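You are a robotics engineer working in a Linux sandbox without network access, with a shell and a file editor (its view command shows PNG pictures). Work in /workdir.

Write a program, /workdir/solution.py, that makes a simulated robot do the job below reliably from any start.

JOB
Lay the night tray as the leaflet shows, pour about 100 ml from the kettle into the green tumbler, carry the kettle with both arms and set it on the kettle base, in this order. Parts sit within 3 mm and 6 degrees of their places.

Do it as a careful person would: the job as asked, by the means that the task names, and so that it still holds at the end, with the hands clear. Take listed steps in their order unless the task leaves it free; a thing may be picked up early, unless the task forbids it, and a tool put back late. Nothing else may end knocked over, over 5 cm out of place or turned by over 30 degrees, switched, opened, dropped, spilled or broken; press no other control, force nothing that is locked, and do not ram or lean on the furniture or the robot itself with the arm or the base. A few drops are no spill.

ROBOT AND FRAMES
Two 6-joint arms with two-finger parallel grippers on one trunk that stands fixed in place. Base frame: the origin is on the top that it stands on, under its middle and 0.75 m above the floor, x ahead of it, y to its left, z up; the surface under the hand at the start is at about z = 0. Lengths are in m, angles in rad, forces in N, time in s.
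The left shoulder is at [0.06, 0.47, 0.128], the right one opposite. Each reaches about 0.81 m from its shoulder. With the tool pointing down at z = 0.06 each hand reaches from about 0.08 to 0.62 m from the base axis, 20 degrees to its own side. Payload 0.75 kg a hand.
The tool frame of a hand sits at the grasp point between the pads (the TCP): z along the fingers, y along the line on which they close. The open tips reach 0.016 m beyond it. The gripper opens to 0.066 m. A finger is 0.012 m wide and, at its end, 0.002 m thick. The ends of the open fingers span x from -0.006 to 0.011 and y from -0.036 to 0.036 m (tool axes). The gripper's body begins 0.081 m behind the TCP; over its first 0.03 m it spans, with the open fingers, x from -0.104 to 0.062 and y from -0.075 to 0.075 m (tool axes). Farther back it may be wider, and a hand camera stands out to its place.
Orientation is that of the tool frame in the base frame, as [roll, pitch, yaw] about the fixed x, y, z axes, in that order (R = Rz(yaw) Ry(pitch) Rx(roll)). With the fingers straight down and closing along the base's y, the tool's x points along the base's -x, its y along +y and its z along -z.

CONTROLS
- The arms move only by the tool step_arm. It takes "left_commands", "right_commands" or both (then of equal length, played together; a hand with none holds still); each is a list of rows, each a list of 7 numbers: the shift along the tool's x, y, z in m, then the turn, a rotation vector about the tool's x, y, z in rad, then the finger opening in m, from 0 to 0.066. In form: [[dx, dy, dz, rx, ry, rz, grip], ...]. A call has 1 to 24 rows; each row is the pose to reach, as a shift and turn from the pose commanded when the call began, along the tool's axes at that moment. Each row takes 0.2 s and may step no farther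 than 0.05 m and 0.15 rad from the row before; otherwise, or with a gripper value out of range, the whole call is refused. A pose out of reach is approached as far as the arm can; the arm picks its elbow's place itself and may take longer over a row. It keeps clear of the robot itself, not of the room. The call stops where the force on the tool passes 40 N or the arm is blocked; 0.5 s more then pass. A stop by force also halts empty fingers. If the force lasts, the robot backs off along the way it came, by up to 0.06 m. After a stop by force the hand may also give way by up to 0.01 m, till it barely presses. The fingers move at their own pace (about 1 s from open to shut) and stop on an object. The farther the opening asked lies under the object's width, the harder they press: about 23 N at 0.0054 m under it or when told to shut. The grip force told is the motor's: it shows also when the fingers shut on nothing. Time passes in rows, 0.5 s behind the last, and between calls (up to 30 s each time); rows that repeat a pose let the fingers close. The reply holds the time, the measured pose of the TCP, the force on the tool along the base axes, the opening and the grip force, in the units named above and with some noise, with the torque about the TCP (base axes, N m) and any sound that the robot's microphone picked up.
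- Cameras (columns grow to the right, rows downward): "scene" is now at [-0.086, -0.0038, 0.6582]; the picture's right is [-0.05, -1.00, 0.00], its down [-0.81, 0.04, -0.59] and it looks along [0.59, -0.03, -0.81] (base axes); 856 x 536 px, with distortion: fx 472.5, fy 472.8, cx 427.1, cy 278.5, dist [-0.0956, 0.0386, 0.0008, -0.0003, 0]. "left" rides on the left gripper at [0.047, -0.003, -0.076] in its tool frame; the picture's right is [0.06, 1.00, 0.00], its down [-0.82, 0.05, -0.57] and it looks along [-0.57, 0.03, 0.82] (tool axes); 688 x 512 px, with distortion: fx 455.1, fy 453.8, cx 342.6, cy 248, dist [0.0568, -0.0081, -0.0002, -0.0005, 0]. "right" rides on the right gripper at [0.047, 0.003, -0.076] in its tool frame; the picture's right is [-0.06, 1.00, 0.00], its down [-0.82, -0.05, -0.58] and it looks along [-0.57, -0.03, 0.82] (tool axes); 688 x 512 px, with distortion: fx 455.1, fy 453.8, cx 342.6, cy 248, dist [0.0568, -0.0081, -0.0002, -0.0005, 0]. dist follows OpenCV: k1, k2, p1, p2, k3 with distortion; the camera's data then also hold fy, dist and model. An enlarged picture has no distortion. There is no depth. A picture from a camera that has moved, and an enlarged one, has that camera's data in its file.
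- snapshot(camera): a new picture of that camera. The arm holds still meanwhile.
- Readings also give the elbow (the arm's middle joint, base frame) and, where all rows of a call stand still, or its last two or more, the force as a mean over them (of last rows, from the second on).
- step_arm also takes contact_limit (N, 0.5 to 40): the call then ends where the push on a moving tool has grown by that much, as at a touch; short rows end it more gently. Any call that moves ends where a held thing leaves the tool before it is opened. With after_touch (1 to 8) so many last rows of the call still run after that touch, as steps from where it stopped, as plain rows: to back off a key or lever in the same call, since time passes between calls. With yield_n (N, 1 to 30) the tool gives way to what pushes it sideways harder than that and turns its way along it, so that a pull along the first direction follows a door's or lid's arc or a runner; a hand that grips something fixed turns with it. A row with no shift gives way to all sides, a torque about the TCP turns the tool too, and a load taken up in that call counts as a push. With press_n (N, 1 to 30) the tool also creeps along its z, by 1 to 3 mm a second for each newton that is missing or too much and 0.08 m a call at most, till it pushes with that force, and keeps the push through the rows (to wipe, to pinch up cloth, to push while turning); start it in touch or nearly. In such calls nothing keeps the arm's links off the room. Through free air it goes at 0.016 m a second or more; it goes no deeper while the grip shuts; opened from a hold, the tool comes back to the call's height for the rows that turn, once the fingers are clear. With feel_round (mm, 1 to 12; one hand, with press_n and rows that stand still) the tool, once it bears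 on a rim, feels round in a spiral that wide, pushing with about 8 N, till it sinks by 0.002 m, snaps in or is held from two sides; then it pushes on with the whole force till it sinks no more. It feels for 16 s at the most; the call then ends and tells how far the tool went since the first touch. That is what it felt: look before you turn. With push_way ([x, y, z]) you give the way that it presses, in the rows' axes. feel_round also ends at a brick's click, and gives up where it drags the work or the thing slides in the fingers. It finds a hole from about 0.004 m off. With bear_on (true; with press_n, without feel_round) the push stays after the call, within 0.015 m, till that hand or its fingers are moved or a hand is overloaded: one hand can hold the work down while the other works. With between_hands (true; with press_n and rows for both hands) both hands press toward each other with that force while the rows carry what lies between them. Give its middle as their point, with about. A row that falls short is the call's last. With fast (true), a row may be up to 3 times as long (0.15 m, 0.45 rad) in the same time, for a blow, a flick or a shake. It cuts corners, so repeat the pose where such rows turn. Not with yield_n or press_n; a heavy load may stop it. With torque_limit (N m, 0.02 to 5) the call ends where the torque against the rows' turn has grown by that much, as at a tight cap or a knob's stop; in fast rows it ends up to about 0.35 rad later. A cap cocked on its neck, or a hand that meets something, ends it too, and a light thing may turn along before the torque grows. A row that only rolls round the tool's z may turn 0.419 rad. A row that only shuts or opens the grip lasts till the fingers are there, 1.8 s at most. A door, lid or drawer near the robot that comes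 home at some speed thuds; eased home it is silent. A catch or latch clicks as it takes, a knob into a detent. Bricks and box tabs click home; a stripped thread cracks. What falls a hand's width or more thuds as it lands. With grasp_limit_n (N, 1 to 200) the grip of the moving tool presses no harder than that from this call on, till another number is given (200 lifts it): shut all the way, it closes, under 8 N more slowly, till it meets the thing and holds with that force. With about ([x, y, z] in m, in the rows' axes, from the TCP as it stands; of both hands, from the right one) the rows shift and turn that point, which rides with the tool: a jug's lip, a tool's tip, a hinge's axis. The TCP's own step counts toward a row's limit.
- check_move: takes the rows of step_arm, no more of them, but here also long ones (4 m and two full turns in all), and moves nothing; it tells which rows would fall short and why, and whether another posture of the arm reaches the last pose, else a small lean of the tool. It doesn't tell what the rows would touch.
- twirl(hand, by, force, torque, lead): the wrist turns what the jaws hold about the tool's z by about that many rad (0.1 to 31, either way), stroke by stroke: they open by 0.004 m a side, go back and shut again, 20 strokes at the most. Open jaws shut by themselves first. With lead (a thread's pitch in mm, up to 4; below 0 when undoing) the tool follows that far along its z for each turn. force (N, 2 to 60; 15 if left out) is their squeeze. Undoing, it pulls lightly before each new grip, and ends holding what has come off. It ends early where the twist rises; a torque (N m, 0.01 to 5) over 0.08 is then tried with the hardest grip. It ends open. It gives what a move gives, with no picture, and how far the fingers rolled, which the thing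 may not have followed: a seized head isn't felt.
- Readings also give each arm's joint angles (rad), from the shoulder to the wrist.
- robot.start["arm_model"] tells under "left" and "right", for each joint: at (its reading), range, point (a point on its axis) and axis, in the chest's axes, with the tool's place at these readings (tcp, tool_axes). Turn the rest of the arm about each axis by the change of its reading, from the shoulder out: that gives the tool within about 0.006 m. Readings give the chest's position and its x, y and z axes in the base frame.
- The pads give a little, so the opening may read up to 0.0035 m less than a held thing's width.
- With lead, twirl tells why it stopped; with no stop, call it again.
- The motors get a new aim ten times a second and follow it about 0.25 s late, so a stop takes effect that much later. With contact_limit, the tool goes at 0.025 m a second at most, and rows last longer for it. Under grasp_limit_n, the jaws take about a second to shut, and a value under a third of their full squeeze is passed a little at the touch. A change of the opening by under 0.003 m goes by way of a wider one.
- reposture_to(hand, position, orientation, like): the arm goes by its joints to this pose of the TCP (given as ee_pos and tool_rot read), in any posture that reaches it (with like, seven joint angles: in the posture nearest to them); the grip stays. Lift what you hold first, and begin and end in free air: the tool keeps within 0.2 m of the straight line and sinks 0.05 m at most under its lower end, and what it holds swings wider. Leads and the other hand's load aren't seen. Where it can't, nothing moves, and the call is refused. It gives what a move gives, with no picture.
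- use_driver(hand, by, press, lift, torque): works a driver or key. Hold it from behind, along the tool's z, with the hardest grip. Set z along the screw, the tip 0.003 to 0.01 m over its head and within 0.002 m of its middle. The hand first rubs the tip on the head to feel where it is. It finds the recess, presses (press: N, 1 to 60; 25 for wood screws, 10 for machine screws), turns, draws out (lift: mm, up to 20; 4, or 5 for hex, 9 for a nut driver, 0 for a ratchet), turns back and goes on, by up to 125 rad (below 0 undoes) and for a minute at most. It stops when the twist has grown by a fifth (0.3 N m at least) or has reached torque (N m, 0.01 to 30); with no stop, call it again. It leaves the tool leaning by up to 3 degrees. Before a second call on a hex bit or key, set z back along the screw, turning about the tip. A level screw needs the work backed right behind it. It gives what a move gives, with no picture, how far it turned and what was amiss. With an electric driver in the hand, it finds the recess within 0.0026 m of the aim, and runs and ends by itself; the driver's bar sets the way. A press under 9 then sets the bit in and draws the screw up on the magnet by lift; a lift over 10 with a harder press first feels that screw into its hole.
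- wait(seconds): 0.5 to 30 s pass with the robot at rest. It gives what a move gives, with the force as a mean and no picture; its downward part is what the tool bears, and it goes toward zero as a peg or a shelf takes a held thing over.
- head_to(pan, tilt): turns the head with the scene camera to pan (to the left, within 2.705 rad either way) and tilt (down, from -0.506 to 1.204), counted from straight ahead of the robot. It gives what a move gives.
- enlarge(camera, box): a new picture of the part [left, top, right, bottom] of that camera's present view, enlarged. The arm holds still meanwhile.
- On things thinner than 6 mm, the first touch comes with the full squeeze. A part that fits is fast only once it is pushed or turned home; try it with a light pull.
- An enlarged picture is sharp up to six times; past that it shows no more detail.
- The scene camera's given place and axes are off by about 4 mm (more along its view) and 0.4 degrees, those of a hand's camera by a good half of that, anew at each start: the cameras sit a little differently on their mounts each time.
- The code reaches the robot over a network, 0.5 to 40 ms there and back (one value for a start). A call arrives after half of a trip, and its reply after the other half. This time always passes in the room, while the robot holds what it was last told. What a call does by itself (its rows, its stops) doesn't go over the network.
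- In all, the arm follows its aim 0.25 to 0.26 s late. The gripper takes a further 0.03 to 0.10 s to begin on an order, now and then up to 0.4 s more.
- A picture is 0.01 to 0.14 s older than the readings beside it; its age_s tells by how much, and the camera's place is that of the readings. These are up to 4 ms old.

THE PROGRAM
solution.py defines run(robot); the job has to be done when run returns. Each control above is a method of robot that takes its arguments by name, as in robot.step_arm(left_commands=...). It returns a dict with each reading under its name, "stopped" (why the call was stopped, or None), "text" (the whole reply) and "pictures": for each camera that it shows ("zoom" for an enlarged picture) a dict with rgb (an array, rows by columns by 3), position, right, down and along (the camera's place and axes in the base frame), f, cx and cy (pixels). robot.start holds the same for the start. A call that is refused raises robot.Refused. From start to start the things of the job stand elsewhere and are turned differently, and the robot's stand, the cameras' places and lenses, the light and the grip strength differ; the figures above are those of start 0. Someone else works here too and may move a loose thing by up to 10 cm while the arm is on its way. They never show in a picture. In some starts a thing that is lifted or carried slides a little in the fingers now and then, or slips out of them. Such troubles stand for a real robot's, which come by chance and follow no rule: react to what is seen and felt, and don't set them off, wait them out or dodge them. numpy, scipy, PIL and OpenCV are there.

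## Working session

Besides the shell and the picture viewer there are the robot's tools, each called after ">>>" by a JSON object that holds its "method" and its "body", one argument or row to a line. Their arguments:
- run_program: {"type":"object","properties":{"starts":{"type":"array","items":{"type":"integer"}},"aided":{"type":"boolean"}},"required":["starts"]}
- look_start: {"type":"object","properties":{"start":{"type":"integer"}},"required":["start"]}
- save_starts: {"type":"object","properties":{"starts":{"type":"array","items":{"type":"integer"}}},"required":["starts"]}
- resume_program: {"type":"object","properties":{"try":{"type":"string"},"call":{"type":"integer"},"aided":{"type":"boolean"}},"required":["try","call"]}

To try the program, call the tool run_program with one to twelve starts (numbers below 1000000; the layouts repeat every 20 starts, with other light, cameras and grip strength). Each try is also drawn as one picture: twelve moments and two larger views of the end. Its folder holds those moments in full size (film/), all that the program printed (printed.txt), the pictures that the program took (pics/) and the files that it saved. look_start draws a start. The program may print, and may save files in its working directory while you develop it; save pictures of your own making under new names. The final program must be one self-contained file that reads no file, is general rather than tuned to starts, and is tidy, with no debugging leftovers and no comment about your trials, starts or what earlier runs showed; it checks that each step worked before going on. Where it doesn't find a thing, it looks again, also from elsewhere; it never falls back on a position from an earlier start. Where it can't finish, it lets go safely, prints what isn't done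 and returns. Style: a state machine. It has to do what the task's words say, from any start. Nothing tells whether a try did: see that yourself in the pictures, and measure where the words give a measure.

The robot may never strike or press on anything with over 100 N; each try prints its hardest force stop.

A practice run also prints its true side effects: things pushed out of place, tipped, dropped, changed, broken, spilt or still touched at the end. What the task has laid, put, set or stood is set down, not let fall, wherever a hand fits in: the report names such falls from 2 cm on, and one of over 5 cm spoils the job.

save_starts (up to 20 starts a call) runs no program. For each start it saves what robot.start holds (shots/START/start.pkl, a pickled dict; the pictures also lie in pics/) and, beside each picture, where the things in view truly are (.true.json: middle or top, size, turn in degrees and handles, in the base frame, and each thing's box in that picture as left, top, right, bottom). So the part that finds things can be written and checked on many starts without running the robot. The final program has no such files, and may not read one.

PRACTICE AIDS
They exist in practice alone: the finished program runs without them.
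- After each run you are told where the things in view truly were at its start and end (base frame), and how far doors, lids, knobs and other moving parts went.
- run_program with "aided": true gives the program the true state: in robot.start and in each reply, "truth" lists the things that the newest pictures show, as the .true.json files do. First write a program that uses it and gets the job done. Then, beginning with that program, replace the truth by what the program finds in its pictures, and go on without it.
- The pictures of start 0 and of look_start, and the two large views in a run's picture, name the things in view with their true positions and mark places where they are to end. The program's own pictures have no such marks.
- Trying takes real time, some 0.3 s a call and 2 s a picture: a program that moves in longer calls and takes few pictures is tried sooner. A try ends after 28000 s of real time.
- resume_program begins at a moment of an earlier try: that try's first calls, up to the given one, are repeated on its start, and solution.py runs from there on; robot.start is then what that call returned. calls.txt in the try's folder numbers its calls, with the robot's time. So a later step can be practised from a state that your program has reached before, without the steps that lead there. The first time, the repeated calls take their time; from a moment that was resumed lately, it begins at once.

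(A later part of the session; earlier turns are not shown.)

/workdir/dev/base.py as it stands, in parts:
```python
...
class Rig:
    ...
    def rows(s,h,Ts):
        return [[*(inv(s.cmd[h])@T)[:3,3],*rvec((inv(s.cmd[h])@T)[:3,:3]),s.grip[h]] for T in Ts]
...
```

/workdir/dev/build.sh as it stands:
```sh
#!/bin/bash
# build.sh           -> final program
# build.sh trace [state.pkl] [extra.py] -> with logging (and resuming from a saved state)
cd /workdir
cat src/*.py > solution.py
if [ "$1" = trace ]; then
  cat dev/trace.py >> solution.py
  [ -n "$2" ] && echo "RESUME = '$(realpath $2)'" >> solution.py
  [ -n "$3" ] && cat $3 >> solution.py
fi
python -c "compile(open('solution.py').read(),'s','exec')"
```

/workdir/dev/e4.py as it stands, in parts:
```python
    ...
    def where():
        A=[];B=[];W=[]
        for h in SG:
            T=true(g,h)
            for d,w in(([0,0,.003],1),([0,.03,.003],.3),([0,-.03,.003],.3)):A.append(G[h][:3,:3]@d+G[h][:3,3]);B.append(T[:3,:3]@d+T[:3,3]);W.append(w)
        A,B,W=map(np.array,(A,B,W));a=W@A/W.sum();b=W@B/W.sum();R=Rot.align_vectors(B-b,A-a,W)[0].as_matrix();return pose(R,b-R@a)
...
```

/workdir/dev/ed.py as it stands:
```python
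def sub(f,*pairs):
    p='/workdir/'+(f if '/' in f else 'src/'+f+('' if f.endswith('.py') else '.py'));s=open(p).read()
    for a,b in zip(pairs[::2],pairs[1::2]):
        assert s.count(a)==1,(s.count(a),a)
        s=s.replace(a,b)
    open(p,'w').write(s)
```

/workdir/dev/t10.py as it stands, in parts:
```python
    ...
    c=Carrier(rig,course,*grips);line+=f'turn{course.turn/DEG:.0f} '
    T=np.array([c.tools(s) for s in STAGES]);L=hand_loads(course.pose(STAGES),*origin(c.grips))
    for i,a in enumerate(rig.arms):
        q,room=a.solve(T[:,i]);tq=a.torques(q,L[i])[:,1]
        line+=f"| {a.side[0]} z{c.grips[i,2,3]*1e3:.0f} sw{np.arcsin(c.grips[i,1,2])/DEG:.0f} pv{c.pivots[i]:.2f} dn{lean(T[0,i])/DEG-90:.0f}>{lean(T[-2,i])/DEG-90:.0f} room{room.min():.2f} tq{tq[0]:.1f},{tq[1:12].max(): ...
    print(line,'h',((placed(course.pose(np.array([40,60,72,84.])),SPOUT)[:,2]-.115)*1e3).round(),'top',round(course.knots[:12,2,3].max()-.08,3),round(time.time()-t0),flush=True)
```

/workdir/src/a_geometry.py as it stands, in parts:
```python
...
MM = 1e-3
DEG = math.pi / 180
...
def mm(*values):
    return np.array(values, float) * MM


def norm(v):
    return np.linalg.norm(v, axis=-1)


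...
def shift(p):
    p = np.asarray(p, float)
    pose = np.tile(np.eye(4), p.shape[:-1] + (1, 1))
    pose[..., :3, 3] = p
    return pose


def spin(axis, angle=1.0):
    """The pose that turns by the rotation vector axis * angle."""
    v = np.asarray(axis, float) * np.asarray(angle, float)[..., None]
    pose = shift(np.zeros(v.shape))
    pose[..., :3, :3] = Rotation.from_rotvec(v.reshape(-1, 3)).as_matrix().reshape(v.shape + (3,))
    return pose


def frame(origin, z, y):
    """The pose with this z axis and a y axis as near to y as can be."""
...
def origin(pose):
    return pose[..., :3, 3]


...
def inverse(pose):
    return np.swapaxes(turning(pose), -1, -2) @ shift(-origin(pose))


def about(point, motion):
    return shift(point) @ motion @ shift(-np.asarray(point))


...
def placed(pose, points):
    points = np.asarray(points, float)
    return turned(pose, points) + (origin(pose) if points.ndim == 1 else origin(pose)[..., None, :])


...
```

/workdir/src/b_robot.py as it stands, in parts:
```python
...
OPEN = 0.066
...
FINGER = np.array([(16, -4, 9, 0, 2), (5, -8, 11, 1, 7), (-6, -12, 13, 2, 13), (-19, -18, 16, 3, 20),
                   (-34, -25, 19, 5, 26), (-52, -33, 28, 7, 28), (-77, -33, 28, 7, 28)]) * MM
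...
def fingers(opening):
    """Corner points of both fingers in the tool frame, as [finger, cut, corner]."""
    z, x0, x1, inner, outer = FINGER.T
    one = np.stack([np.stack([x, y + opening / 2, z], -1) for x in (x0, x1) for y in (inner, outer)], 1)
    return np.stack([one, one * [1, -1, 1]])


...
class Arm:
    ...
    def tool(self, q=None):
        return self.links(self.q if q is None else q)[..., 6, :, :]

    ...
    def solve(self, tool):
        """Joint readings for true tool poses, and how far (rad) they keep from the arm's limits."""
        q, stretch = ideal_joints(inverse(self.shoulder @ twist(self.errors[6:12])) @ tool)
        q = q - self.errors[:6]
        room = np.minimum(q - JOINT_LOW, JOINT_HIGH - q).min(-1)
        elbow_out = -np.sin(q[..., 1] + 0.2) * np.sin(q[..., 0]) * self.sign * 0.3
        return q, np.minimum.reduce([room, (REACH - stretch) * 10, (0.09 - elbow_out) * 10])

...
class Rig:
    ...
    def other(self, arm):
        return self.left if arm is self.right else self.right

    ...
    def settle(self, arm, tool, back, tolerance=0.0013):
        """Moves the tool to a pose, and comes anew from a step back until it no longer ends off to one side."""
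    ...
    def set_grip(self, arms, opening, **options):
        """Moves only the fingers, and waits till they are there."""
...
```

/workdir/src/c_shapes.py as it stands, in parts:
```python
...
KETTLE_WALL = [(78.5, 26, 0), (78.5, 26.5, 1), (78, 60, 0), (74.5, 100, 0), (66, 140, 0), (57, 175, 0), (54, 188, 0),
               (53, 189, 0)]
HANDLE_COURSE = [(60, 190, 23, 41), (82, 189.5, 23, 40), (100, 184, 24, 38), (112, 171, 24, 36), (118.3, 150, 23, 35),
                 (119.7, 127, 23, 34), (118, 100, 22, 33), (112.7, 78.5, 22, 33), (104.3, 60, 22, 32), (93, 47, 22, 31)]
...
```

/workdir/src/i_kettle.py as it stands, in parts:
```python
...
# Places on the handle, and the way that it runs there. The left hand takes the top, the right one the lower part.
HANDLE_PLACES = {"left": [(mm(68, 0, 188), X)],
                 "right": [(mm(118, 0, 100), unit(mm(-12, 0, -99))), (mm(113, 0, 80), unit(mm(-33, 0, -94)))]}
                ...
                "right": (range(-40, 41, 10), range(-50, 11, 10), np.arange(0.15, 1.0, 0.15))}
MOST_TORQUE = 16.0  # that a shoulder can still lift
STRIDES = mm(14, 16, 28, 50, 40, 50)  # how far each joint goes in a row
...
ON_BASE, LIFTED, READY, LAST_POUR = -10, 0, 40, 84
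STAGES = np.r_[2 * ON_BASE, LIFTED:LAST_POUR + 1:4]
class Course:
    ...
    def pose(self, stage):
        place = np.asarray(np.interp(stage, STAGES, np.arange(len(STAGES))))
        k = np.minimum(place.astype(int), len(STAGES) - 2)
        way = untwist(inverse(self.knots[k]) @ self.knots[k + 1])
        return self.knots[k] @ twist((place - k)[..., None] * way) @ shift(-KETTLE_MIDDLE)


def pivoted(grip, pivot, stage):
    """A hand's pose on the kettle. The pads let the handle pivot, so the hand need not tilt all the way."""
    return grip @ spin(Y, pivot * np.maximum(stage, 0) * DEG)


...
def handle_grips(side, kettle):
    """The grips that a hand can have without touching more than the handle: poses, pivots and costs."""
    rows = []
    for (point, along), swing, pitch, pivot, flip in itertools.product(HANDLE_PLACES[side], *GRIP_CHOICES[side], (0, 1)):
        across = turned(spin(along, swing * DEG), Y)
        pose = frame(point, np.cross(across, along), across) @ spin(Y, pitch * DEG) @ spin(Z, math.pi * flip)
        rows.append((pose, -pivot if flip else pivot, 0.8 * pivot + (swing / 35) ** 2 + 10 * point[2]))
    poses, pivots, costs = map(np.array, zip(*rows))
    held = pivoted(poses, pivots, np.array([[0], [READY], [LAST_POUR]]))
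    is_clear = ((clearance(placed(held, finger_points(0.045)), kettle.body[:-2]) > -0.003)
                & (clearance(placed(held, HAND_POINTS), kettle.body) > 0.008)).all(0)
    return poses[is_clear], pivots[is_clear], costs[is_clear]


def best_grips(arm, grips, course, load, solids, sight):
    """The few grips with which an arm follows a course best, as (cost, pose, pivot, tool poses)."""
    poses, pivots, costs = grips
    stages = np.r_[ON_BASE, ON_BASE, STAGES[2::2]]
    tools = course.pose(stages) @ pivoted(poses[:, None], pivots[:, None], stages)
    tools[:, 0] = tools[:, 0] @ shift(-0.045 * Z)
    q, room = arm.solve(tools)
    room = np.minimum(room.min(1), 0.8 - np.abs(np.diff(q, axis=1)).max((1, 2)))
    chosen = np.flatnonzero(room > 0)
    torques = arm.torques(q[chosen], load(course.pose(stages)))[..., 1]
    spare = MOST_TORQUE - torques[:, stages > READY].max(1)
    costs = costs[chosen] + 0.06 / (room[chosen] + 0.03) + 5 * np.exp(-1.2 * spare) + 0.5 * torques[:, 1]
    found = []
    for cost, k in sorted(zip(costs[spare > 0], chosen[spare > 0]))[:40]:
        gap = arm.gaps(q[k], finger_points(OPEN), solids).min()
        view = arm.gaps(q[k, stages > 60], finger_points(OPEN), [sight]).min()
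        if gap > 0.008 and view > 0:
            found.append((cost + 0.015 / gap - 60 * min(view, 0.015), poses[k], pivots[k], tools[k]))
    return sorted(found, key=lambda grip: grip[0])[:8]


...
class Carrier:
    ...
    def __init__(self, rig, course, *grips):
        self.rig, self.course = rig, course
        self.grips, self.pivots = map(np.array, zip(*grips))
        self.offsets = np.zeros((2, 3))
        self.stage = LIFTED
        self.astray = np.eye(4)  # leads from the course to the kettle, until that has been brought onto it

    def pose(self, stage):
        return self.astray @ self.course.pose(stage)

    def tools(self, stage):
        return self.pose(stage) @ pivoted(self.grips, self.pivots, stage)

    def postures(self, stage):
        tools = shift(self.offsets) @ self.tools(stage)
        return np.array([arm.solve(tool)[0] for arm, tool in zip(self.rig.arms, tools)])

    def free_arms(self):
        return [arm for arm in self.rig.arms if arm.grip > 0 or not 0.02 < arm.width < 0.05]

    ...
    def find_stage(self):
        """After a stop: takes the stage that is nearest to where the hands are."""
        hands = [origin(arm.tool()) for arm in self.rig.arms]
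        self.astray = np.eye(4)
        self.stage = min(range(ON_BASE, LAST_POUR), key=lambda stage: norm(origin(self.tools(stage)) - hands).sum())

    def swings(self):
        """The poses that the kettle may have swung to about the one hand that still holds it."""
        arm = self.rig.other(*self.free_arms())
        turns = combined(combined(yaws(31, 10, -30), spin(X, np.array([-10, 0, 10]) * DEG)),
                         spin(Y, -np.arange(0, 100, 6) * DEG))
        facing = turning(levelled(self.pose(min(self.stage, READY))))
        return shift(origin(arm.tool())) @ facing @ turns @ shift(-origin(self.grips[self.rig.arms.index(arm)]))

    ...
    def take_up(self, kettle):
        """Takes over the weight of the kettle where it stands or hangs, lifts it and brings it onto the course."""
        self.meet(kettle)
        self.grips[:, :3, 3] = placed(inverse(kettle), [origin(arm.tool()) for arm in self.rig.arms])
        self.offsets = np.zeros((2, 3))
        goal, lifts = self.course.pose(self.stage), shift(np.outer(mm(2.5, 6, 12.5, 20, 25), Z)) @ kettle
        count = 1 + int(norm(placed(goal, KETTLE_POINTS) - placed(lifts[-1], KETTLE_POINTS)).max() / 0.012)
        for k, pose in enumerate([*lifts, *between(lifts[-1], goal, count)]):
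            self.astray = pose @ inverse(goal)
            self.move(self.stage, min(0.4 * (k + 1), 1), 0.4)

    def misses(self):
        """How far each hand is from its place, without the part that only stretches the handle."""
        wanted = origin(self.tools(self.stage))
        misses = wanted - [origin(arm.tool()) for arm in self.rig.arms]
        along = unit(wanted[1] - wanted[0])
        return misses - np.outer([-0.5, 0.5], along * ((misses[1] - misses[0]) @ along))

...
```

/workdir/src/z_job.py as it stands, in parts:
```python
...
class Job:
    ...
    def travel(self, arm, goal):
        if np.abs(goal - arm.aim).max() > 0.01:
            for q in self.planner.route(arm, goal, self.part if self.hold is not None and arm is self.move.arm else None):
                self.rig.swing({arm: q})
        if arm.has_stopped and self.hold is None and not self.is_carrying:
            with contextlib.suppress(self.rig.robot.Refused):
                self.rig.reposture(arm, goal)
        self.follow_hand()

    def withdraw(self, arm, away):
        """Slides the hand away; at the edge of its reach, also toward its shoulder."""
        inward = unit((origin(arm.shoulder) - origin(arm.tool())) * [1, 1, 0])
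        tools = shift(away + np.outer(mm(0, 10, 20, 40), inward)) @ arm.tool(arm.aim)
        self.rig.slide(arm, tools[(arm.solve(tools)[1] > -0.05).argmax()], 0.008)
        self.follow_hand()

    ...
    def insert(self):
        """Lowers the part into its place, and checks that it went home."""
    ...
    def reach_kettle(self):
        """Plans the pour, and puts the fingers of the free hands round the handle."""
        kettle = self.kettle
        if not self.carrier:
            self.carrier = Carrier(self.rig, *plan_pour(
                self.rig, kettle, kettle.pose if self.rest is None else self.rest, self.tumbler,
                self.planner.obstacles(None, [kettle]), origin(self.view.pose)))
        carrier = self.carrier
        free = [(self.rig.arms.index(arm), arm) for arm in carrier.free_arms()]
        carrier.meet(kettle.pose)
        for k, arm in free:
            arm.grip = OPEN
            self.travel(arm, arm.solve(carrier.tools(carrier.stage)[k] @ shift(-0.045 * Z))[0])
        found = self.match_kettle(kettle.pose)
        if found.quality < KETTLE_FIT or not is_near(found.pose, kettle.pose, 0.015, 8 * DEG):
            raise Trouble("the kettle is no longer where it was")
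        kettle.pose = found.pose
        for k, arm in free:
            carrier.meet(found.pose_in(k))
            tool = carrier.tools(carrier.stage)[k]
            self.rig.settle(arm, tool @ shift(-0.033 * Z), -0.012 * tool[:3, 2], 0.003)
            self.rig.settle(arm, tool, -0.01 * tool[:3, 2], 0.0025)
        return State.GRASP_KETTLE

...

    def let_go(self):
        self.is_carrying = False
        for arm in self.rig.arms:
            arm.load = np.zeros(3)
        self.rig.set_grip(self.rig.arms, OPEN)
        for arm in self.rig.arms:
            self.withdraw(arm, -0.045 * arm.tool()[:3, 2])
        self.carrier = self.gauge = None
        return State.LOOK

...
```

```bash
cd /workdir && python - <<'E'
import sys;sys.path.insert(0,'dev')
from ed import sub
sub('i_kettle','''"left": [(mm(68, 0, 188), X)],''','''"left": [(mm(69, 0, 189), X), (mm(74, 0, 189), X)],''',
'''MOST_TORQUE = 16.0''','''# The handle tends to slide along the left fingers, so they reach well past it.
OVERREACH = {"left": shift(0.018 * Z), "right": np.eye(4)}
MOST_TORQUE = 16.0''',
'''0.8 * pivot + (swing / 35) ** 2 + 10 * point[2]))''','''0.8 * pivot + (swing / 35) ** 2 + 10 * point[2] + 40 * point[0]))''',
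'''    held = pivoted(poses, pivots, np.array([[0], [READY], [LAST_POUR]]))
''','''    held = pivoted(poses, pivots, np.array([[0], [READY], [LAST_POUR]])) @ OVERREACH[side]
''',
'''    tools[:, 0] = tools[:, 0] @ shift(-0.045 * Z)
''','''    tools[:, 0] = tools[:, 0] @ shift(-0.045 * Z)
    tools[:, 1:] = tools[:, 1:] @ OVERREACH[arm.side]
''',
'''    def tools(self, stage):
        return self.pose(stage) @ pivoted(self.grips, self.pivots, stage)

    def postures(self, stage):
        tools = shift(self.offsets) @ self.tools(stage)
        return np.array([arm.solve(tool)[0] for arm, tool in zip(self.rig.arms, tools)])
''','''    def holds(self, stage):
        return self.pose(stage) @ pivoted(self.grips, self.pivots, stage)

    def hands(self):
        """The points where the fingers hold the handle."""
        return np.array([origin(arm.tool() @ inverse(OVERREACH[arm.side])) for arm in self.rig.arms])

    def postures(self, stage):
        holds = shift(self.offsets) @ self.holds(stage)
        return np.array([arm.solve(hold @ OVERREACH[arm.side])[0] for arm, hold in zip(self.rig.arms, holds)])
''',
'''        hands = [origin(arm.tool()) for arm in self.rig.arms]
        self.astray = np.eye(4)
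        self.stage = min(range(ON_BASE, LAST_POUR), key=lambda stage: norm(origin(self.tools(stage)) - hands).sum())
''','''        self.astray = np.eye(4)
        self.stage = min(range(ON_BASE, LAST_POUR), key=lambda stage: norm(origin(self.holds(stage)) - self.hands()).sum())
''',
'''        arm = self.rig.other(*self.free_arms())
''','''        k = self.rig.arms.index(self.rig.other(*self.free_arms()))
''',
'''        return shift(origin(arm.tool())) @ facing @ turns @ shift(-origin(self.grips[self.rig.arms.index(arm)]))''',
'''        return shift(self.hands()[k]) @ facing @ turns @ shift(-origin(self.grips[k]))''',
'''placed(inverse(kettle), [origin(arm.tool()) for arm in self.rig.arms])''','''placed(inverse(kettle), self.hands())''',
'''        wanted = origin(self.tools(self.stage))
        misses = wanted - [origin(arm.tool()) for arm in self.rig.arms]
''','''        wanted = origin(self.holds(self.stage))
        misses = wanted - self.hands()
''',
'''        wanted = origin(self.tools(self.stage))
        hands = wanted''','''        wanted = origin(self.holds(self.stage))
        hands = wanted''')
sub('z_job','carrier.tools(carrier.stage)[k] @ shift(-0.045 * Z))[0])','carrier.holds(carrier.stage)[k] @ shift(-0.045 * Z))[0])',
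'''            tool = carrier.tools(carrier.stage)[k]
            self.rig.settle(arm, tool @ shift(-0.033 * Z), -0.012 * tool[:3, 2], 0.003)
            self.rig.settle(arm, tool, -0.01 * tool[:3, 2], 0.0025)
''','''            hold = carrier.holds(carrier.stage)[k]
            self.rig.settle(arm, hold @ shift(-0.033 * Z), -0.012 * hold[:3, 2], 0.003)
            self.rig.settle(arm, hold @ OVERREACH[arm.side], -0.01 * hold[:3, 2], 0.0025)
''',
'''        if arm.has_stopped and self.hold is None and not self.is_carrying:''','''        if arm.has_stopped and arm.grip > 0:''',
'''            self.withdraw(arm, -0.045 * arm.tool()[:3, 2])
        self.carrier = self.gauge = None''','''            self.leave_handle(arm)
        self.carrier = self.gauge = None''',
'''            arm.load = np.zeros(3)
            self.withdraw(arm, -0.045 * arm.tool()[:3, 2])
        self.rig.set_grip(free, OPEN)''','''            arm.load = np.zeros(3)
            self.leave_handle(arm)
        self.rig.set_grip(free, OPEN)''',
'''    def let_go(self):''','''    def leave_handle(self, arm):
        self.withdraw(arm, -(0.045 + OVERREACH[arm.side][2, 3]) * arm.tool()[:3, 2])

    def let_go(self):''')
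sub('dev/t10.py','T=np.array([c.tools(s) for s in STAGES])','T=np.array([c.holds(s)@np.array(list(OVERREACH.values())) for s in np.maximum(STAGES,ON_BASE)])','z{c.grips[i,2,3]*1e3:.0f}','x{c.grips[i,0,3]*1e3:.0f} z{c.grips[i,2,3]*1e3:.0f}')
E
(python dev/t10.py 0 2 3 4 5 6 7 8 9 1 > /tmp/a0.txt 2>&1 &) ; python dev/t10.py 10 11 12 13 14 15 16 17 18 19 > /tmp/b0.txt 2>&1; sleep 10; cat /tmp/a0.txt /tmp/b0.txt
```

```text
0 K[0.48 0.28] T[0.26 0.25] turn10 | l x69 z189 sw0 pv0.00 dn80>-0 room0.21 tq13.6,13.6,3.3 gap66 | r x113 z80 sw17 pv-0.90 dn12>16 room0.05 tq15.7,15.5,14.8 gap30  h [98. 50. 22. 22.] top 0.109 2
2 K[0.48 0.18] T[0.27 0.15] turn10 | l x74 z189 sw0 pv0.00 dn60>-20 room0.30 tq14.9,14.9,6.3 gap60 | r x113 z80 sw17 pv-0.60 dn12>39 room0.23 tq14.0,13.8,12.4 gap28  h [102.  38.  22.  22.] top 0.112 3
3 K[0.48 0.18] T[0.27 0.14] turn10 | l x74 z189 sw0 pv0.00 dn60>-20 room0.29 tq15.0,14.9,6.4 gap60 | r x113 z80 sw8 pv-0.75 dn21>40 room0.35 tq14.3,14.0,12.4 gap31  h [102.  50.  22.  22.] top 0.112 3
4 K[0.48 0.28] T[0.26 0.25] turn10 | l x69 z189 sw0 pv0.00 dn80>0 room0.21 tq13.7,13.6,3.3 gap65 | r x113 z80 sw17 pv-0.90 dn12>16 room0.04 tq15.7,15.5,14.7 gap29  h [102.  54.  22.  22.] top 0.112 2
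5 K[0.43 0.13] T[0.21 0.09] turn40 | l x74 z189 sw0 pv0.30 dn70>14 room0.16 tq15.1,15.0,5.9 gap58 | r x113 z80 sw15 pv-0.45 dn21>58 room0.24 tq12.3,12.1,13.0 gap44  h [90. 26. 22. 22.] top 0.1 3
6 K[0.48 0.23] T[0.26 0.2 ] turn10 | l x74 z189 sw0 pv0.00 dn60>-20 room0.22 tq14.0,13.9,5.1 gap65 | r x113 z80 sw17 pv-0.90 dn12>16 room0.14 tq15.0,14.8,13.4 gap27  h [102.  54.  22.  22.] top 0.113 2
7 K[0.48 0.28] T[0.29 0.23] turn10 | l x74 z189 sw9 pv0.00 dn68>-10 room0.20 tq12.9,12.8,4.2 gap73 | r x113 z80 sw17 pv-0.90 dn12>16 room0.04 tq15.9,15.7,14.6 gap30  h [102.  38.  22.  22.] top 0.129 2
8 K[0.48 0.23] T[0.28 0.2 ] turn10 | l x74 z189 sw0 pv0.00 dn60>-20 room0.25 tq14.0,13.9,5.4 gap65 | r x113 z80 sw17 pv-0.90 dn12>16 room0.17 tq15.0,14.8,13.5 gap28  h [98. 42. 22. 22.] top 0.111 3
9 K[0.48 0.28] T[0.26 0.24] turn10 | l x69 z189 sw0 pv0.00 dn80>0 room0.23 tq13.8,13.7,3.6 gap65 | r x113 z80 sw17 pv-0.90 dn12>16 room0.07 tq15.9,15.7,14.4 gap26  h [102.  54.  22.  22.] top 0.113 2
1 K[0.48 0.23] T[0.22 0.19] turn10 | l x74 z189 sw0 pv0.00 dn60>-20 room0.12 tq14.0,13.9,4.4 gap65 | r x113 z80 sw6 pv-0.90 dn31>38 room0.16 tq15.4,15.2,13.1 gap43  h [106.  58.  22.  22.] top 0.117 2
10 K[0.43 0.19] T[0.19 0.15] turn20 | l x74 z189 sw-9 pv0.00 dn68>-10 room0.15 tq14.3,14.2,4.6 gap60 | r x113 z80 sw17 pv-0.45 dn12>50 room0.25 tq13.3,13.1,12.5 gap27  h [94. 30. 22. 22.] top 0.107 3
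11 K[0.48 0.19] T[0.15 0.15] turn40 | l x74 z189 sw0 pv0.15 dn70>2 room0.14 tq15.3,15.2,3.8 gap57 | r x113 z80 sw17 pv-0.60 dn12>39 room0.31 tq14.1,13.8,13.3 gap27  h [82. 22. 22. 22.] top 0.115 3
12 K[0.48 0.19] T[0.26 0.13] turn10 | l x74 z189 sw0 pv0.00 dn60>-20 room0.26 tq15.0,14.9,6.4 gap60 | r x113 z80 sw8 pv-0.60 dn21>51 room0.35 tq14.3,14.1,12.6 gap25  h [102.  54.  22.  22.] top 0.112 3
13 K[0.48 0.18] T[0.27 0.15] turn10 | l x74 z189 sw0 pv0.00 dn60>-20 room0.31 tq15.0,14.9,6.1 gap60 | r x113 z80 sw8 pv-0.75 dn21>40 room0.35 tq14.2,14.0,12.6 gap26  h [106.  58.  22.  22.] top 0.116 3
14 K[0.48 0.28] T[0.26 0.24] turn10 | l x69 z189 sw0 pv0.00 dn80>0 room0.23 tq13.8,13.7,3.6 gap65 | r x113 z80 sw17 pv-0.90 dn12>16 room0.07 tq15.9,15.7,14.5 gap26  h [106.  58.  26.  22.] top 0.117 3
15 K[0.48 0.19] T[0.24 0.15] turn0 | l x74 z189 sw0 pv0.00 dn60>-20 room0.33 tq14.9,14.9,6.0 gap60 | r x113 z80 sw6 pv-0.75 dn31>49 room0.30 tq14.4,14.2,12.3 gap43  h [110.  66.  38.  22.] top 0.12 4
16 K[0.43 0.14] T[0.18 0.08] turn40 | l x74 z189 sw0 pv0.30 dn70>14 room0.26 tq15.0,14.9,5.9 gap59 | r x113 z80 sw15 pv-0.30 dn21>67 room0.23 tq12.4,12.1,12.7 gap44  h [102.  38.  22.  22.] top 0.112 4
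17 K[0.48 0.28] T[0.26 0.24] turn10 | l x69 z189 sw0 pv0.00 dn80>0 room0.23 tq13.7,13.6,3.6 gap65 | r x113 z80 sw17 pv-0.90 dn12>16 room0.06 tq15.7,15.5,14.4 gap29  h [102.  54.  22.  22.] top 0.112 3
18 K[0.48 0.28] T[0.21 0.24] turn20 | l x74 z189 sw-9 pv0.15 dn68>2 room0.13 tq14.0,13.9,2.1 gap62 | r x113 z80 sw17 pv-0.90 dn12>16 room0.07 tq16.0,15.8,14.8 gap26  h [106.  58.  22.  22.] top 0.117 2
19 K[0.48 0.23] T[0.24 0.18] turn20 | l x69 z189 sw0 pv0.00 dn80>-0 room0.14 tq14.7,14.6,3.9 gap60 | r x113 z80 sw17 pv-0.75 dn12>28 room0.19 tq14.9,14.6,13.5 gap27  h [102.  38.  22.  22.] top 0.113 3
```

```bash
cd /workdir && cat > dev/t12.py <<'E'
from lib import *
H=np.array(HANDLE_COURSE)[:,:2];H=np.r_[[[45,190]],H];t=np.linspace(0,len(H)-1,400);H=np.c_[np.interp(t,range(len(H)),H[:,0]),0*t,np.interp(t,range(len(H)),H[:,1])]*MM
W=np.array(KETTLE_WALL)[:,:2]
def wallgap(P):
    P=P/MM;r=np.hypot(P[:,0],P[:,1]);R=np.interp(P[:,2],np.r_[W[:,1],195,201],np.r_[W[:,0],45,20]);return np.where(P[:,2]<202,r-R,99).min()
def dense(o):
    c=fingers(o);z=np.linspace(0,len(FINGER)-1,60);i=np.minimum(z.astype(int),len(FINGER)-2);f=(z-i)[None,:,None,None];return (c[:,i]*(1-f)+c[:,i+1]*f).reshape(-1,3)
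for rg in (mm(113,0,80),mm(104,0,60)):
 for x in (62,66,70,74):
  for d in (0,9,18,26):
    line=f'x{x} d{d:2d} '
    for p in (-10,0,10,20,30):
        T=frame(mm(x,0,189),-Z,Y)@spin(Y,-p*DEG)@shift(d*MM*Z)
        for a in np.arange(0,60,.5):
            L=placed(inverse(T)@about(rg,spin(Y,-a*DEG)),H[:260])
            lo=np.interp(L[:,2],FINGER[::-1,0],FINGER[::-1,1]);hi=np.interp(L[:,2],FINGER[::-1,0],FINGER[::-1,2])
            if not((L[:,2]<.014)&(L[:,0]>lo)&(L[:,0]<hi)).any():break
        line+=f'| p{p} s{a*DEG*norm(mm(x,0,189)-rg)*1e3:.0f} gap{wallgap(placed(T,dense(.036))):.0f} '
    print(line)
 print(T[:3,2],T[:3,0])
E
python dev/t12.py
```

```text
x62 d 0 | p-10 s39 gap-4 | p0 s38 gap-2 | p10 s41 gap-0 | p20 s43 gap-1 | p30 s45 gap-2 
x62 d 9 | p-10 s57 gap-7 | p0 s59 gap-4 | p10 s59 gap-2 | p20 s57 gap-3 | p30 s55 gap-5 
x62 d18 | p-10 s70 gap-11 | p0 s71 gap-6 | p10 s71 gap-4 | p20 s68 gap-5 | p30 s62 gap-6 
x62 d26 | p-10 s83 gap-14 | p0 s85 gap-8 | p10 s81 gap-5 | p20 s75 gap-6 | p30 s65 gap-9 
x66 d 0 | p-10 s38 gap0 | p0 s37 gap2 | p10 s40 gap3 | p20 s44 gap3 | p30 s44 gap1 
x66 d 9 | p-10 s55 gap-4 | p0 s56 gap-0 | p10 s56 gap2 | p20 s54 gap1 | p30 s51 gap-1 
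x66 d18 | p-10 s68 gap-7 | p0 s69 gap-2 | p10 s68 gap0 | p20 s64 gap-1 | p30 s57 gap-3 
x66 d26 | p-10 s81 gap-11 | p0 s81 gap-4 | p10 s77 gap-1 | p20 s69 gap-2 | p30 s60 gap-5 
x70 d 0 | p-10 s37 gap4 | p0 s37 gap6 | p10 s40 gap7 | p20 s42 gap6 | p30 s40 gap5 
x70 d 9 | p-10 s53 gap0 | p0 s53 gap4 | p10 s53 gap6 | p20 s51 gap5 | p30 s48 gap3 
x70 d18 | p-10 s65 gap-4 | p0 s66 gap1 | p10 s64 gap4 | p20 s59 gap3 | p30 s52 gap1 
x70 d26 | p-10 s79 gap-7 | p0 s77 gap-1 | p10 s72 gap3 | p20 s64 gap2 | p30 s55 gap-2 
x74 d 0 | p-10 s35 gap8 | p0 s36 gap10 | p10 s39 gap11 | p20 s38 gap10 | p30 s37 gap9 
x74 d 9 | p-10 s51 gap4 | p0 s51 gap8 | p10 s51 gap9 | p20 s48 gap8 | p30 s44 gap6 
x74 d18 | p-10 s64 gap0 | p0 s64 gap5 | p10 s60 gap8 | p20 s55 gap7 | p30 s47 gap5 
x74 d26 | p-10 s76 gap-3 | p0 s73 gap3 | p10 s67 gap6 | p20 s60 gap5 | p30 s50 gap2 
[ 0.5    0.    -0.866] [-0.866  0.    -0.5  ]
x62 d 0 | p-10 s47 gap-4 | p0 s49 gap-2 | p10 s52 gap-0 | p20 s51 gap-1 | p30 s50 gap-2 
x62 d 9 | p-10 s63 gap-7 | p0 s64 gap-4 | p10 s64 gap-2 | p20 s62 gap-3 | p30 s58 gap-5 
x62 d18 | p-10 s77 gap-11 | p0 s77 gap-6 | p10 s73 gap-4 | p20 s67 gap-5 | p30 s60 gap-6 
x62 d26 | p-10 s89 gap-14 | p0 s85 gap-8 | p10 s81 gap-5 | p20 s73 gap-6 | p30 s64 gap-9 
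x66 d 0 | p-10 s46 gap0 | p0 s48 gap2 | p10 s48 gap3 | p20 s48 gap3 | p30 s47 gap1 
x66 d 9 | p-10 s60 gap-4 | p0 s61 gap-0 | p10 s60 gap2 | p20 s59 gap1 | p30 s54 gap-1 
x66 d18 | p-10 s75 gap-7 | p0 s73 gap-2 | p10 s68 gap0 | p20 s63 gap-1 | p30 s56 gap-3 
x66 d26 | p-10 s84 gap-11 | p0 s81 gap-4 | p10 s75 gap-1 | p20 s68 gap-2 | p30 s59 gap-5 
x70 d 0 | p-10 s43 gap4 | p0 s45 gap6 | p10 s45 gap7 | p20 s44 gap6 | p30 s43 gap5 
x70 d 9 | p-10 s57 gap0 | p0 s58 gap4 | p10 s57 gap6 | p20 s54 gap5 | p30 s50 gap3 
x70 d18 | p-10 s71 gap-4 | p0 s69 gap1 | p10 s64 gap4 | p20 s58 gap3 | p30 s51 gap1 
x70 d26 | p-10 s80 gap-7 | p0 s77 gap-1 | p10 s71 gap3 | p20 s63 gap2 | p30 s54 gap-2 
x74 d 0 | p-10 s42 gap8 | p0 s43 gap10 | p10 s42 gap11 | p20 s42 gap10 | p30 s39 gap9 
x74 d 9 | p-10 s54 gap4 | p0 s54 gap8 | p10 s53 gap9 | p20 s50 gap8 | p30 s45 gap6 
x74 d18 | p-10 s67 gap0 | p0 s65 gap5 | p10 s59 gap8 | p20 s53 gap7 | p30 s47 gap5 
x74 d26 | p-10 s76 gap-3 | p0 s73 gap3 | p10 s66 gap6 | p20 s58 gap5 | p30 s50 gap2 
[ 0.5    0.    -0.866] [-0.866  0.    -0.5  ]
```

```bash
cd /workdir && python - <<'E'
import sys;sys.path.insert(0,'dev')
from ed import sub
sub('i_kettle','''[(mm(69, 0, 189), X), (mm(74, 0, 189), X)]''','''[(mm(73, 0, 189), X)]''',
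''' + 10 * point[2] + 40 * point[0]))''',''' + (pitch / 30) ** 2 + 10 * point[2]))''',
'''"left": (range(-10, 11, 10), range(-50, 11, 10)''','''"left": (range(-10, 11, 10), range(-30, 1, 5)''')
E
(python dev/t10.py 0 2 3 4 5 6 7 8 9 1 > /tmp/a0.txt 2>&1 &) ; python dev/t10.py 10 11 12 13 14 15 16 17 18 19 > /tmp/b0.txt 2>&1; sleep 10; cat /tmp/a0.txt /tmp/b0.txt
```

```text
0 K[0.48 0.28] T[0.26 0.25] turn10 | l x73 z189 sw10 pv0.00 dn79>5 room0.19 tq13.2,13.1,2.8 gap70 | r x113 z80 sw19 pv-0.75 dn2>18 room0.05 tq15.9,15.6,14.8 gap15  h [98. 50. 22. 22.] top 0.109 2
2 K[0.48 0.18] T[0.27 0.15] turn20 | l x73 z189 sw0 pv0.15 dn70>2 room0.13 tq16.2,16.1,4.7 gap57 | r x118 z100 sw20 pv-0.60 dn3>32 room0.32 tq12.7,12.4,14.1 gap35  h [102.  38.  22.  22.] top 0.112 4
3 K[0.48 0.18] T[0.27 0.14] turn20 | l x73 z189 sw0 pv0.15 dn70>2 room0.11 tq16.2,16.1,4.7 gap57 | r x118 z100 sw20 pv-0.60 dn3>32 room0.31 tq12.7,12.4,13.9 gap35  h [102.  38.  22.  22.] top 0.112 4
4 K[0.48 0.28] T[0.26 0.25] turn10 | l x73 z189 sw10 pv0.00 dn79>5 room0.19 tq13.2,13.1,2.7 gap69 | r x113 z80 sw19 pv-0.75 dn2>18 room0.04 tq15.9,15.7,14.8 gap15  h [102.  54.  22.  22.] top 0.112 2
5 K[0.43 0.13] T[0.21 0.09] turn40 | l x73 z189 sw0 pv0.30 dn65>9 room0.14 tq15.7,15.6,5.2 gap61 | r x118 z100 sw20 pv-0.30 dn3>53 room0.22 tq11.1,10.8,13.7 gap33  h [90. 26. 22. 22.] top 0.1 3
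6 K[0.48 0.23] T[0.26 0.2 ] turn10 | l x73 z189 sw10 pv0.00 dn79>5 room0.21 tq15.1,14.9,3.3 gap63 | r x118 z100 sw20 pv-0.75 dn4>21 room0.16 tq13.6,13.3,14.7 gap34  h [102.  54.  22.  22.] top 0.113 3
7 K[0.48 0.28] T[0.29 0.23] turn10 | l x73 z189 sw10 pv0.00 dn79>5 room0.28 tq13.3,13.2,3.8 gap69 | r x113 z80 sw19 pv-0.75 dn2>18 room0.09 tq15.8,15.6,14.6 gap15  h [102.  38.  22.  22.] top 0.129 3
8 K[0.48 0.23] T[0.28 0.2 ] turn10 | l x73 z189 sw10 pv0.00 dn79>5 room0.22 tq15.1,14.9,3.6 gap63 | r x118 z100 sw20 pv-0.75 dn4>21 room0.19 tq13.6,13.3,14.9 gap34  h [98. 42. 22. 22.] top 0.111 3
9 K[0.48 0.28] T[0.26 0.24] turn10 | l x73 z189 sw10 pv0.00 dn79>5 room0.20 tq13.3,13.2,3.0 gap69 | r x113 z80 sw17 pv-0.90 dn12>16 room0.07 tq16.0,15.8,14.5 gap26  h [102.  54.  22.  22.] top 0.113 2
1 K[0.48 0.23] T[0.22 0.19] turn20 | l x73 z189 sw0 pv0.00 dn80>0 room0.09 tq15.4,15.4,2.7 gap59 | r x118 z100 sw20 pv-0.75 dn4>21 room0.29 tq13.6,13.3,14.5 gap34  h [102.  38.  22.  22.] top 0.113 3
10 K[0.43 0.19] T[0.19 0.15] turn30 | l x73 z189 sw10 pv0.00 dn79>5 room0.19 tq14.8,14.6,3.5 gap65 | r x118 z100 sw20 pv-0.60 dn4>32 room0.17 tq12.0,11.7,13.8 gap34  h [86. 22. 22. 22.] top 0.096 4
11 K[0.48 0.19] T[0.15 0.15] turn40 | l x73 z189 sw0 pv0.15 dn70>2 room0.14 tq16.1,16.1,3.2 gap57 | r x118 z100 sw20 pv-0.60 dn4>32 room0.33 tq12.7,12.4,14.2 gap35  h [82. 22. 22. 22.] top 0.115 3
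12 K[0.48 0.19] T[0.26 0.13] turn20 | l x73 z189 sw0 pv0.15 dn70>2 room0.08 tq16.2,16.1,4.7 gap57 | r x118 z100 sw20 pv-0.60 dn3>32 room0.32 tq12.7,12.4,13.6 gap34  h [102.  38.  22.  22.] top 0.112 4
13 K[0.48 0.18] T[0.27 0.15] turn20 | l x73 z189 sw0 pv0.00 dn70>-10 room0.12 tq16.2,16.1,4.8 gap57 | r x118 z100 sw20 pv-0.60 dn3>32 room0.30 tq12.7,12.4,14.1 gap35  h [102.  38.  22.  22.] top 0.112 5
14 K[0.48 0.28] T[0.26 0.24] turn10 | l x73 z189 sw10 pv0.00 dn79>5 room0.20 tq13.3,13.2,3.0 gap69 | r x113 z80 sw17 pv-0.90 dn12>16 room0.07 tq16.0,15.8,14.5 gap26  h [106.  58.  26.  22.] top 0.117 3
15 K[0.48 0.19] T[0.24 0.15] turn20 | l x73 z189 sw0 pv0.15 dn70>2 room0.06 tq16.1,16.1,4.1 gap57 | r x118 z100 sw20 pv-0.60 dn3>32 room0.33 tq12.7,12.4,13.7 gap34  h [102.  38.  22.  22.] top 0.112 4
16 K[0.43 0.14] T[0.18 0.08] turn30 | l x73 z189 sw0 pv0.30 dn65>9 room0.03 tq15.6,15.5,5.0 gap61 | r x118 z100 sw20 pv-0.15 dn3>63 room0.22 tq11.1,10.8,12.6 gap35  h [102.  42.  22.  22.] top 0.112 4
17 K[0.48 0.28] T[0.26 0.24] turn10 | l x73 z189 sw10 pv0.00 dn79>5 room0.21 tq13.2,13.1,3.0 gap70 | r x113 z80 sw19 pv-0.75 dn2>18 room0.06 tq15.9,15.7,14.5 gap15  h [102.  54.  22.  22.] top 0.112 3
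18 K[0.48 0.28] T[0.21 0.24] turn20 | l x73 z189 sw-10 pv0.15 dn72>7 room0.17 tq14.2,14.1,2.1 gap60 | r x113 z80 sw17 pv-0.90 dn12>16 room0.07 tq16.0,15.8,14.8 gap26  h [106.  58.  22.  22.] top 0.117 2
19 K[0.48 0.23] T[0.24 0.18] turn10 | l x73 z189 sw10 pv-0.00 dn80>10 room0.11 tq15.2,15.1,3.1 gap61 | r x118 z100 sw20 pv-0.75 dn4>21 room0.12 tq13.6,13.3,13.9 gap34  h [102.  38.  22.  22.] top 0.113 3
```

```bash
cd /workdir && python - <<'E'
import sys;sys.path.insert(0,'dev')
from ed import sub
sub('i_kettle','''        rows.append((pose, -pivot if flip else pivot, 0.8 * pivot + (swing / 35) ** 2 + (pitch / 30) ** 2 + 10 * point[2]))''',
'''        cost = 0.8 * pivot + (swing / 35) ** 2 + (side == "left") * (pitch / 30) ** 2 + 10 * point[2]
        rows.append((pose, -pivot if flip else pivot, cost))''')
E
(python dev/t10.py 0 2 3 4 5 6 7 8 9 1 > /tmp/a0.txt 2>&1 &) ; python dev/t10.py 10 11 12 13 14 15 16 17 18 19 > /tmp/b0.txt 2>&1; sleep 10; cat /tmp/a0.txt /tmp/b0.txt
cat > /tmp/p77.py <<'E'
def patch(job):
    job.rest = None
    for a in job.rig.arms: a.has_stopped = False
E
dev/build.sh trace runs/016_start77/st/s0302_reach_kettle.pkl /tmp/p77.py
```

```text
0 K[0.48 0.28] T[0.26 0.25] turn10 | l x73 z189 sw10 pv0.00 dn79>5 room0.19 tq13.2,13.1,2.8 gap70 | r x113 z80 sw17 pv-0.90 dn12>16 room0.05 tq15.9,15.7,14.8 gap30  h [98. 50. 22. 22.] top 0.109 3
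2 K[0.48 0.18] T[0.27 0.15] turn10 | l x73 z189 sw10 pv0.00 dn76>-0 room0.08 tq15.2,15.1,5.4 gap59 | r x113 z80 sw17 pv-0.60 dn12>39 room0.23 tq14.0,13.8,12.4 gap28  h [102.  38.  22.  22.] top 0.112 4
3 K[0.48 0.18] T[0.27 0.14] turn0 | l x73 z189 sw10 pv0.00 dn72>-5 room0.29 tq15.0,14.9,5.8 gap60 | r x113 z80 sw8 pv-0.60 dn21>51 room0.26 tq14.2,14.0,12.4 gap31  h [110.  62.  30.  22.] top 0.135 4
4 K[0.48 0.28] T[0.26 0.25] turn10 | l x73 z189 sw10 pv0.00 dn79>5 room0.19 tq13.2,13.1,2.7 gap69 | r x113 z80 sw17 pv-0.90 dn12>16 room0.04 tq15.9,15.7,14.8 gap29  h [102.  54.  22.  22.] top 0.112 2
5 K[0.43 0.13] T[0.21 0.09] turn10 | l x73 z189 sw0 pv0.15 dn70>2 room0.08 tq15.1,15.0,5.9 gap58 | r x113 z80 sw8 pv-0.30 dn21>74 room0.29 tq12.5,12.2,11.9 gap24  h [102.  42.  22.  22.] top 0.112 4
6 K[0.48 0.23] T[0.26 0.2 ] turn10 | l x73 z189 sw10 pv0.00 dn79>5 room0.21 tq14.3,14.2,3.9 gap63 | r x113 z80 sw17 pv-0.90 dn12>16 room0.14 tq15.0,14.7,13.3 gap27  h [102.  54.  22.  22.] top 0.113 3
7 K[0.48 0.28] T[0.29 0.23] turn10 | l x73 z189 sw10 pv0.00 dn79>5 room0.28 tq13.3,13.2,3.8 gap69 | r x113 z80 sw17 pv-0.90 dn12>16 room0.04 tq15.8,15.6,14.6 gap30  h [102.  38.  22.  22.] top 0.129 3
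8 K[0.48 0.23] T[0.28 0.2 ] turn10 | l x73 z189 sw10 pv0.00 dn79>5 room0.22 tq14.3,14.2,4.2 gap63 | r x113 z80 sw17 pv-0.90 dn12>16 room0.17 tq15.0,14.7,13.5 gap28  h [98. 42. 22. 22.] top 0.111 5
9 K[0.48 0.28] T[0.26 0.24] turn10 | l x73 z189 sw10 pv0.00 dn79>5 room0.20 tq13.3,13.2,3.0 gap69 | r x113 z80 sw17 pv-0.90 dn12>16 room0.07 tq16.0,15.8,14.5 gap26  h [102.  54.  22.  22.] top 0.113 3
1 K[0.48 0.23] T[0.22 0.19] turn20 | l x73 z189 sw0 pv0.00 dn80>0 room0.09 tq14.6,14.6,3.4 gap59 | r x113 z80 sw17 pv-0.75 dn12>28 room0.19 tq15.0,14.7,13.3 gap27  h [102.  38.  22.  22.] top 0.113 4
10 K[0.43 0.19] T[0.19 0.15] turn30 | l x73 z189 sw10 pv0.00 dn79>5 room0.19 tq14.0,13.9,4.2 gap65 | r x113 z80 sw17 pv-0.60 dn12>39 room0.30 tq13.3,13.1,12.8 gap27  h [86. 22. 22. 22.] top 0.096 3
11 K[0.48 0.19] T[0.15 0.15] turn40 | l x73 z189 sw0 pv0.15 dn70>2 room0.14 tq15.3,15.2,3.8 gap57 | r x113 z80 sw15 pv-0.75 dn22>37 room0.19 tq14.1,13.9,13.2 gap44  h [82. 22. 22. 22.] top 0.115 3
12 K[0.48 0.19] T[0.26 0.13] turn0 | l x73 z189 sw10 pv0.00 dn72>-5 room0.26 tq15.0,14.9,5.7 gap60 | r x113 z80 sw8 pv-0.60 dn21>51 room0.27 tq14.3,14.0,12.1 gap25  h [110.  62.  30.  22.] top 0.135 4
13 K[0.48 0.18] T[0.27 0.15] turn0 | l x73 z189 sw10 pv0.00 dn72>-5 room0.31 tq15.0,14.9,5.5 gap60 | r x113 z80 sw8 pv-0.60 dn21>51 room0.23 tq14.2,14.0,12.7 gap26  h [110.  66.  34.  22.] top 0.128 4
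14 K[0.48 0.28] T[0.26 0.24] turn10 | l x73 z189 sw10 pv0.00 dn79>5 room0.20 tq13.3,13.2,3.0 gap69 | r x113 z80 sw17 pv-0.90 dn12>16 room0.07 tq16.0,15.8,14.5 gap26  h [106.  58.  26.  22.] top 0.117 2
15 K[0.48 0.19] T[0.24 0.15] turn0 | l x73 z189 sw10 pv0.00 dn72>-5 room0.24 tq15.0,14.9,5.1 gap61 | r x113 z80 sw8 pv-0.60 dn21>51 room0.20 tq14.3,14.0,12.4 gap25  h [110.  66.  38.  22.] top 0.12 3
16 K[0.43 0.14] T[0.18 0.08] turn30 | l x73 z189 sw0 pv0.30 dn65>9 room0.03 tq14.8,14.7,5.7 gap61 | r x113 z80 sw17 pv-0.15 dn12>68 room0.32 tq12.3,12.1,12.1 gap28  h [102.  42.  22.  22.] top 0.112 3
17 K[0.48 0.28] T[0.26 0.24] turn10 | l x73 z189 sw10 pv0.00 dn79>5 room0.21 tq13.2,13.1,3.0 gap70 | r x113 z80 sw17 pv-0.90 dn12>16 room0.06 tq15.9,15.7,14.5 gap29  h [102.  54.  22.  22.] top 0.112 2
18 K[0.48 0.28] T[0.21 0.24] turn20 | l x73 z189 sw-10 pv0.15 dn72>7 room0.17 tq14.2,14.1,2.1 gap60 | r x113 z80 sw17 pv-0.90 dn12>16 room0.07 tq16.0,15.8,14.8 gap26  h [106.  58.  22.  22.] top 0.117 1
19 K[0.48 0.23] T[0.24 0.18] turn20 | l x73 z189 sw0 pv0.00 dn80>-0 room0.14 tq14.6,14.6,3.9 gap59 | r x113 z80 sw17 pv-0.75 dn12>28 room0.19 tq15.0,14.7,13.5 gap27  h [102.  38.  22.  22.] top 0.113 2
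```

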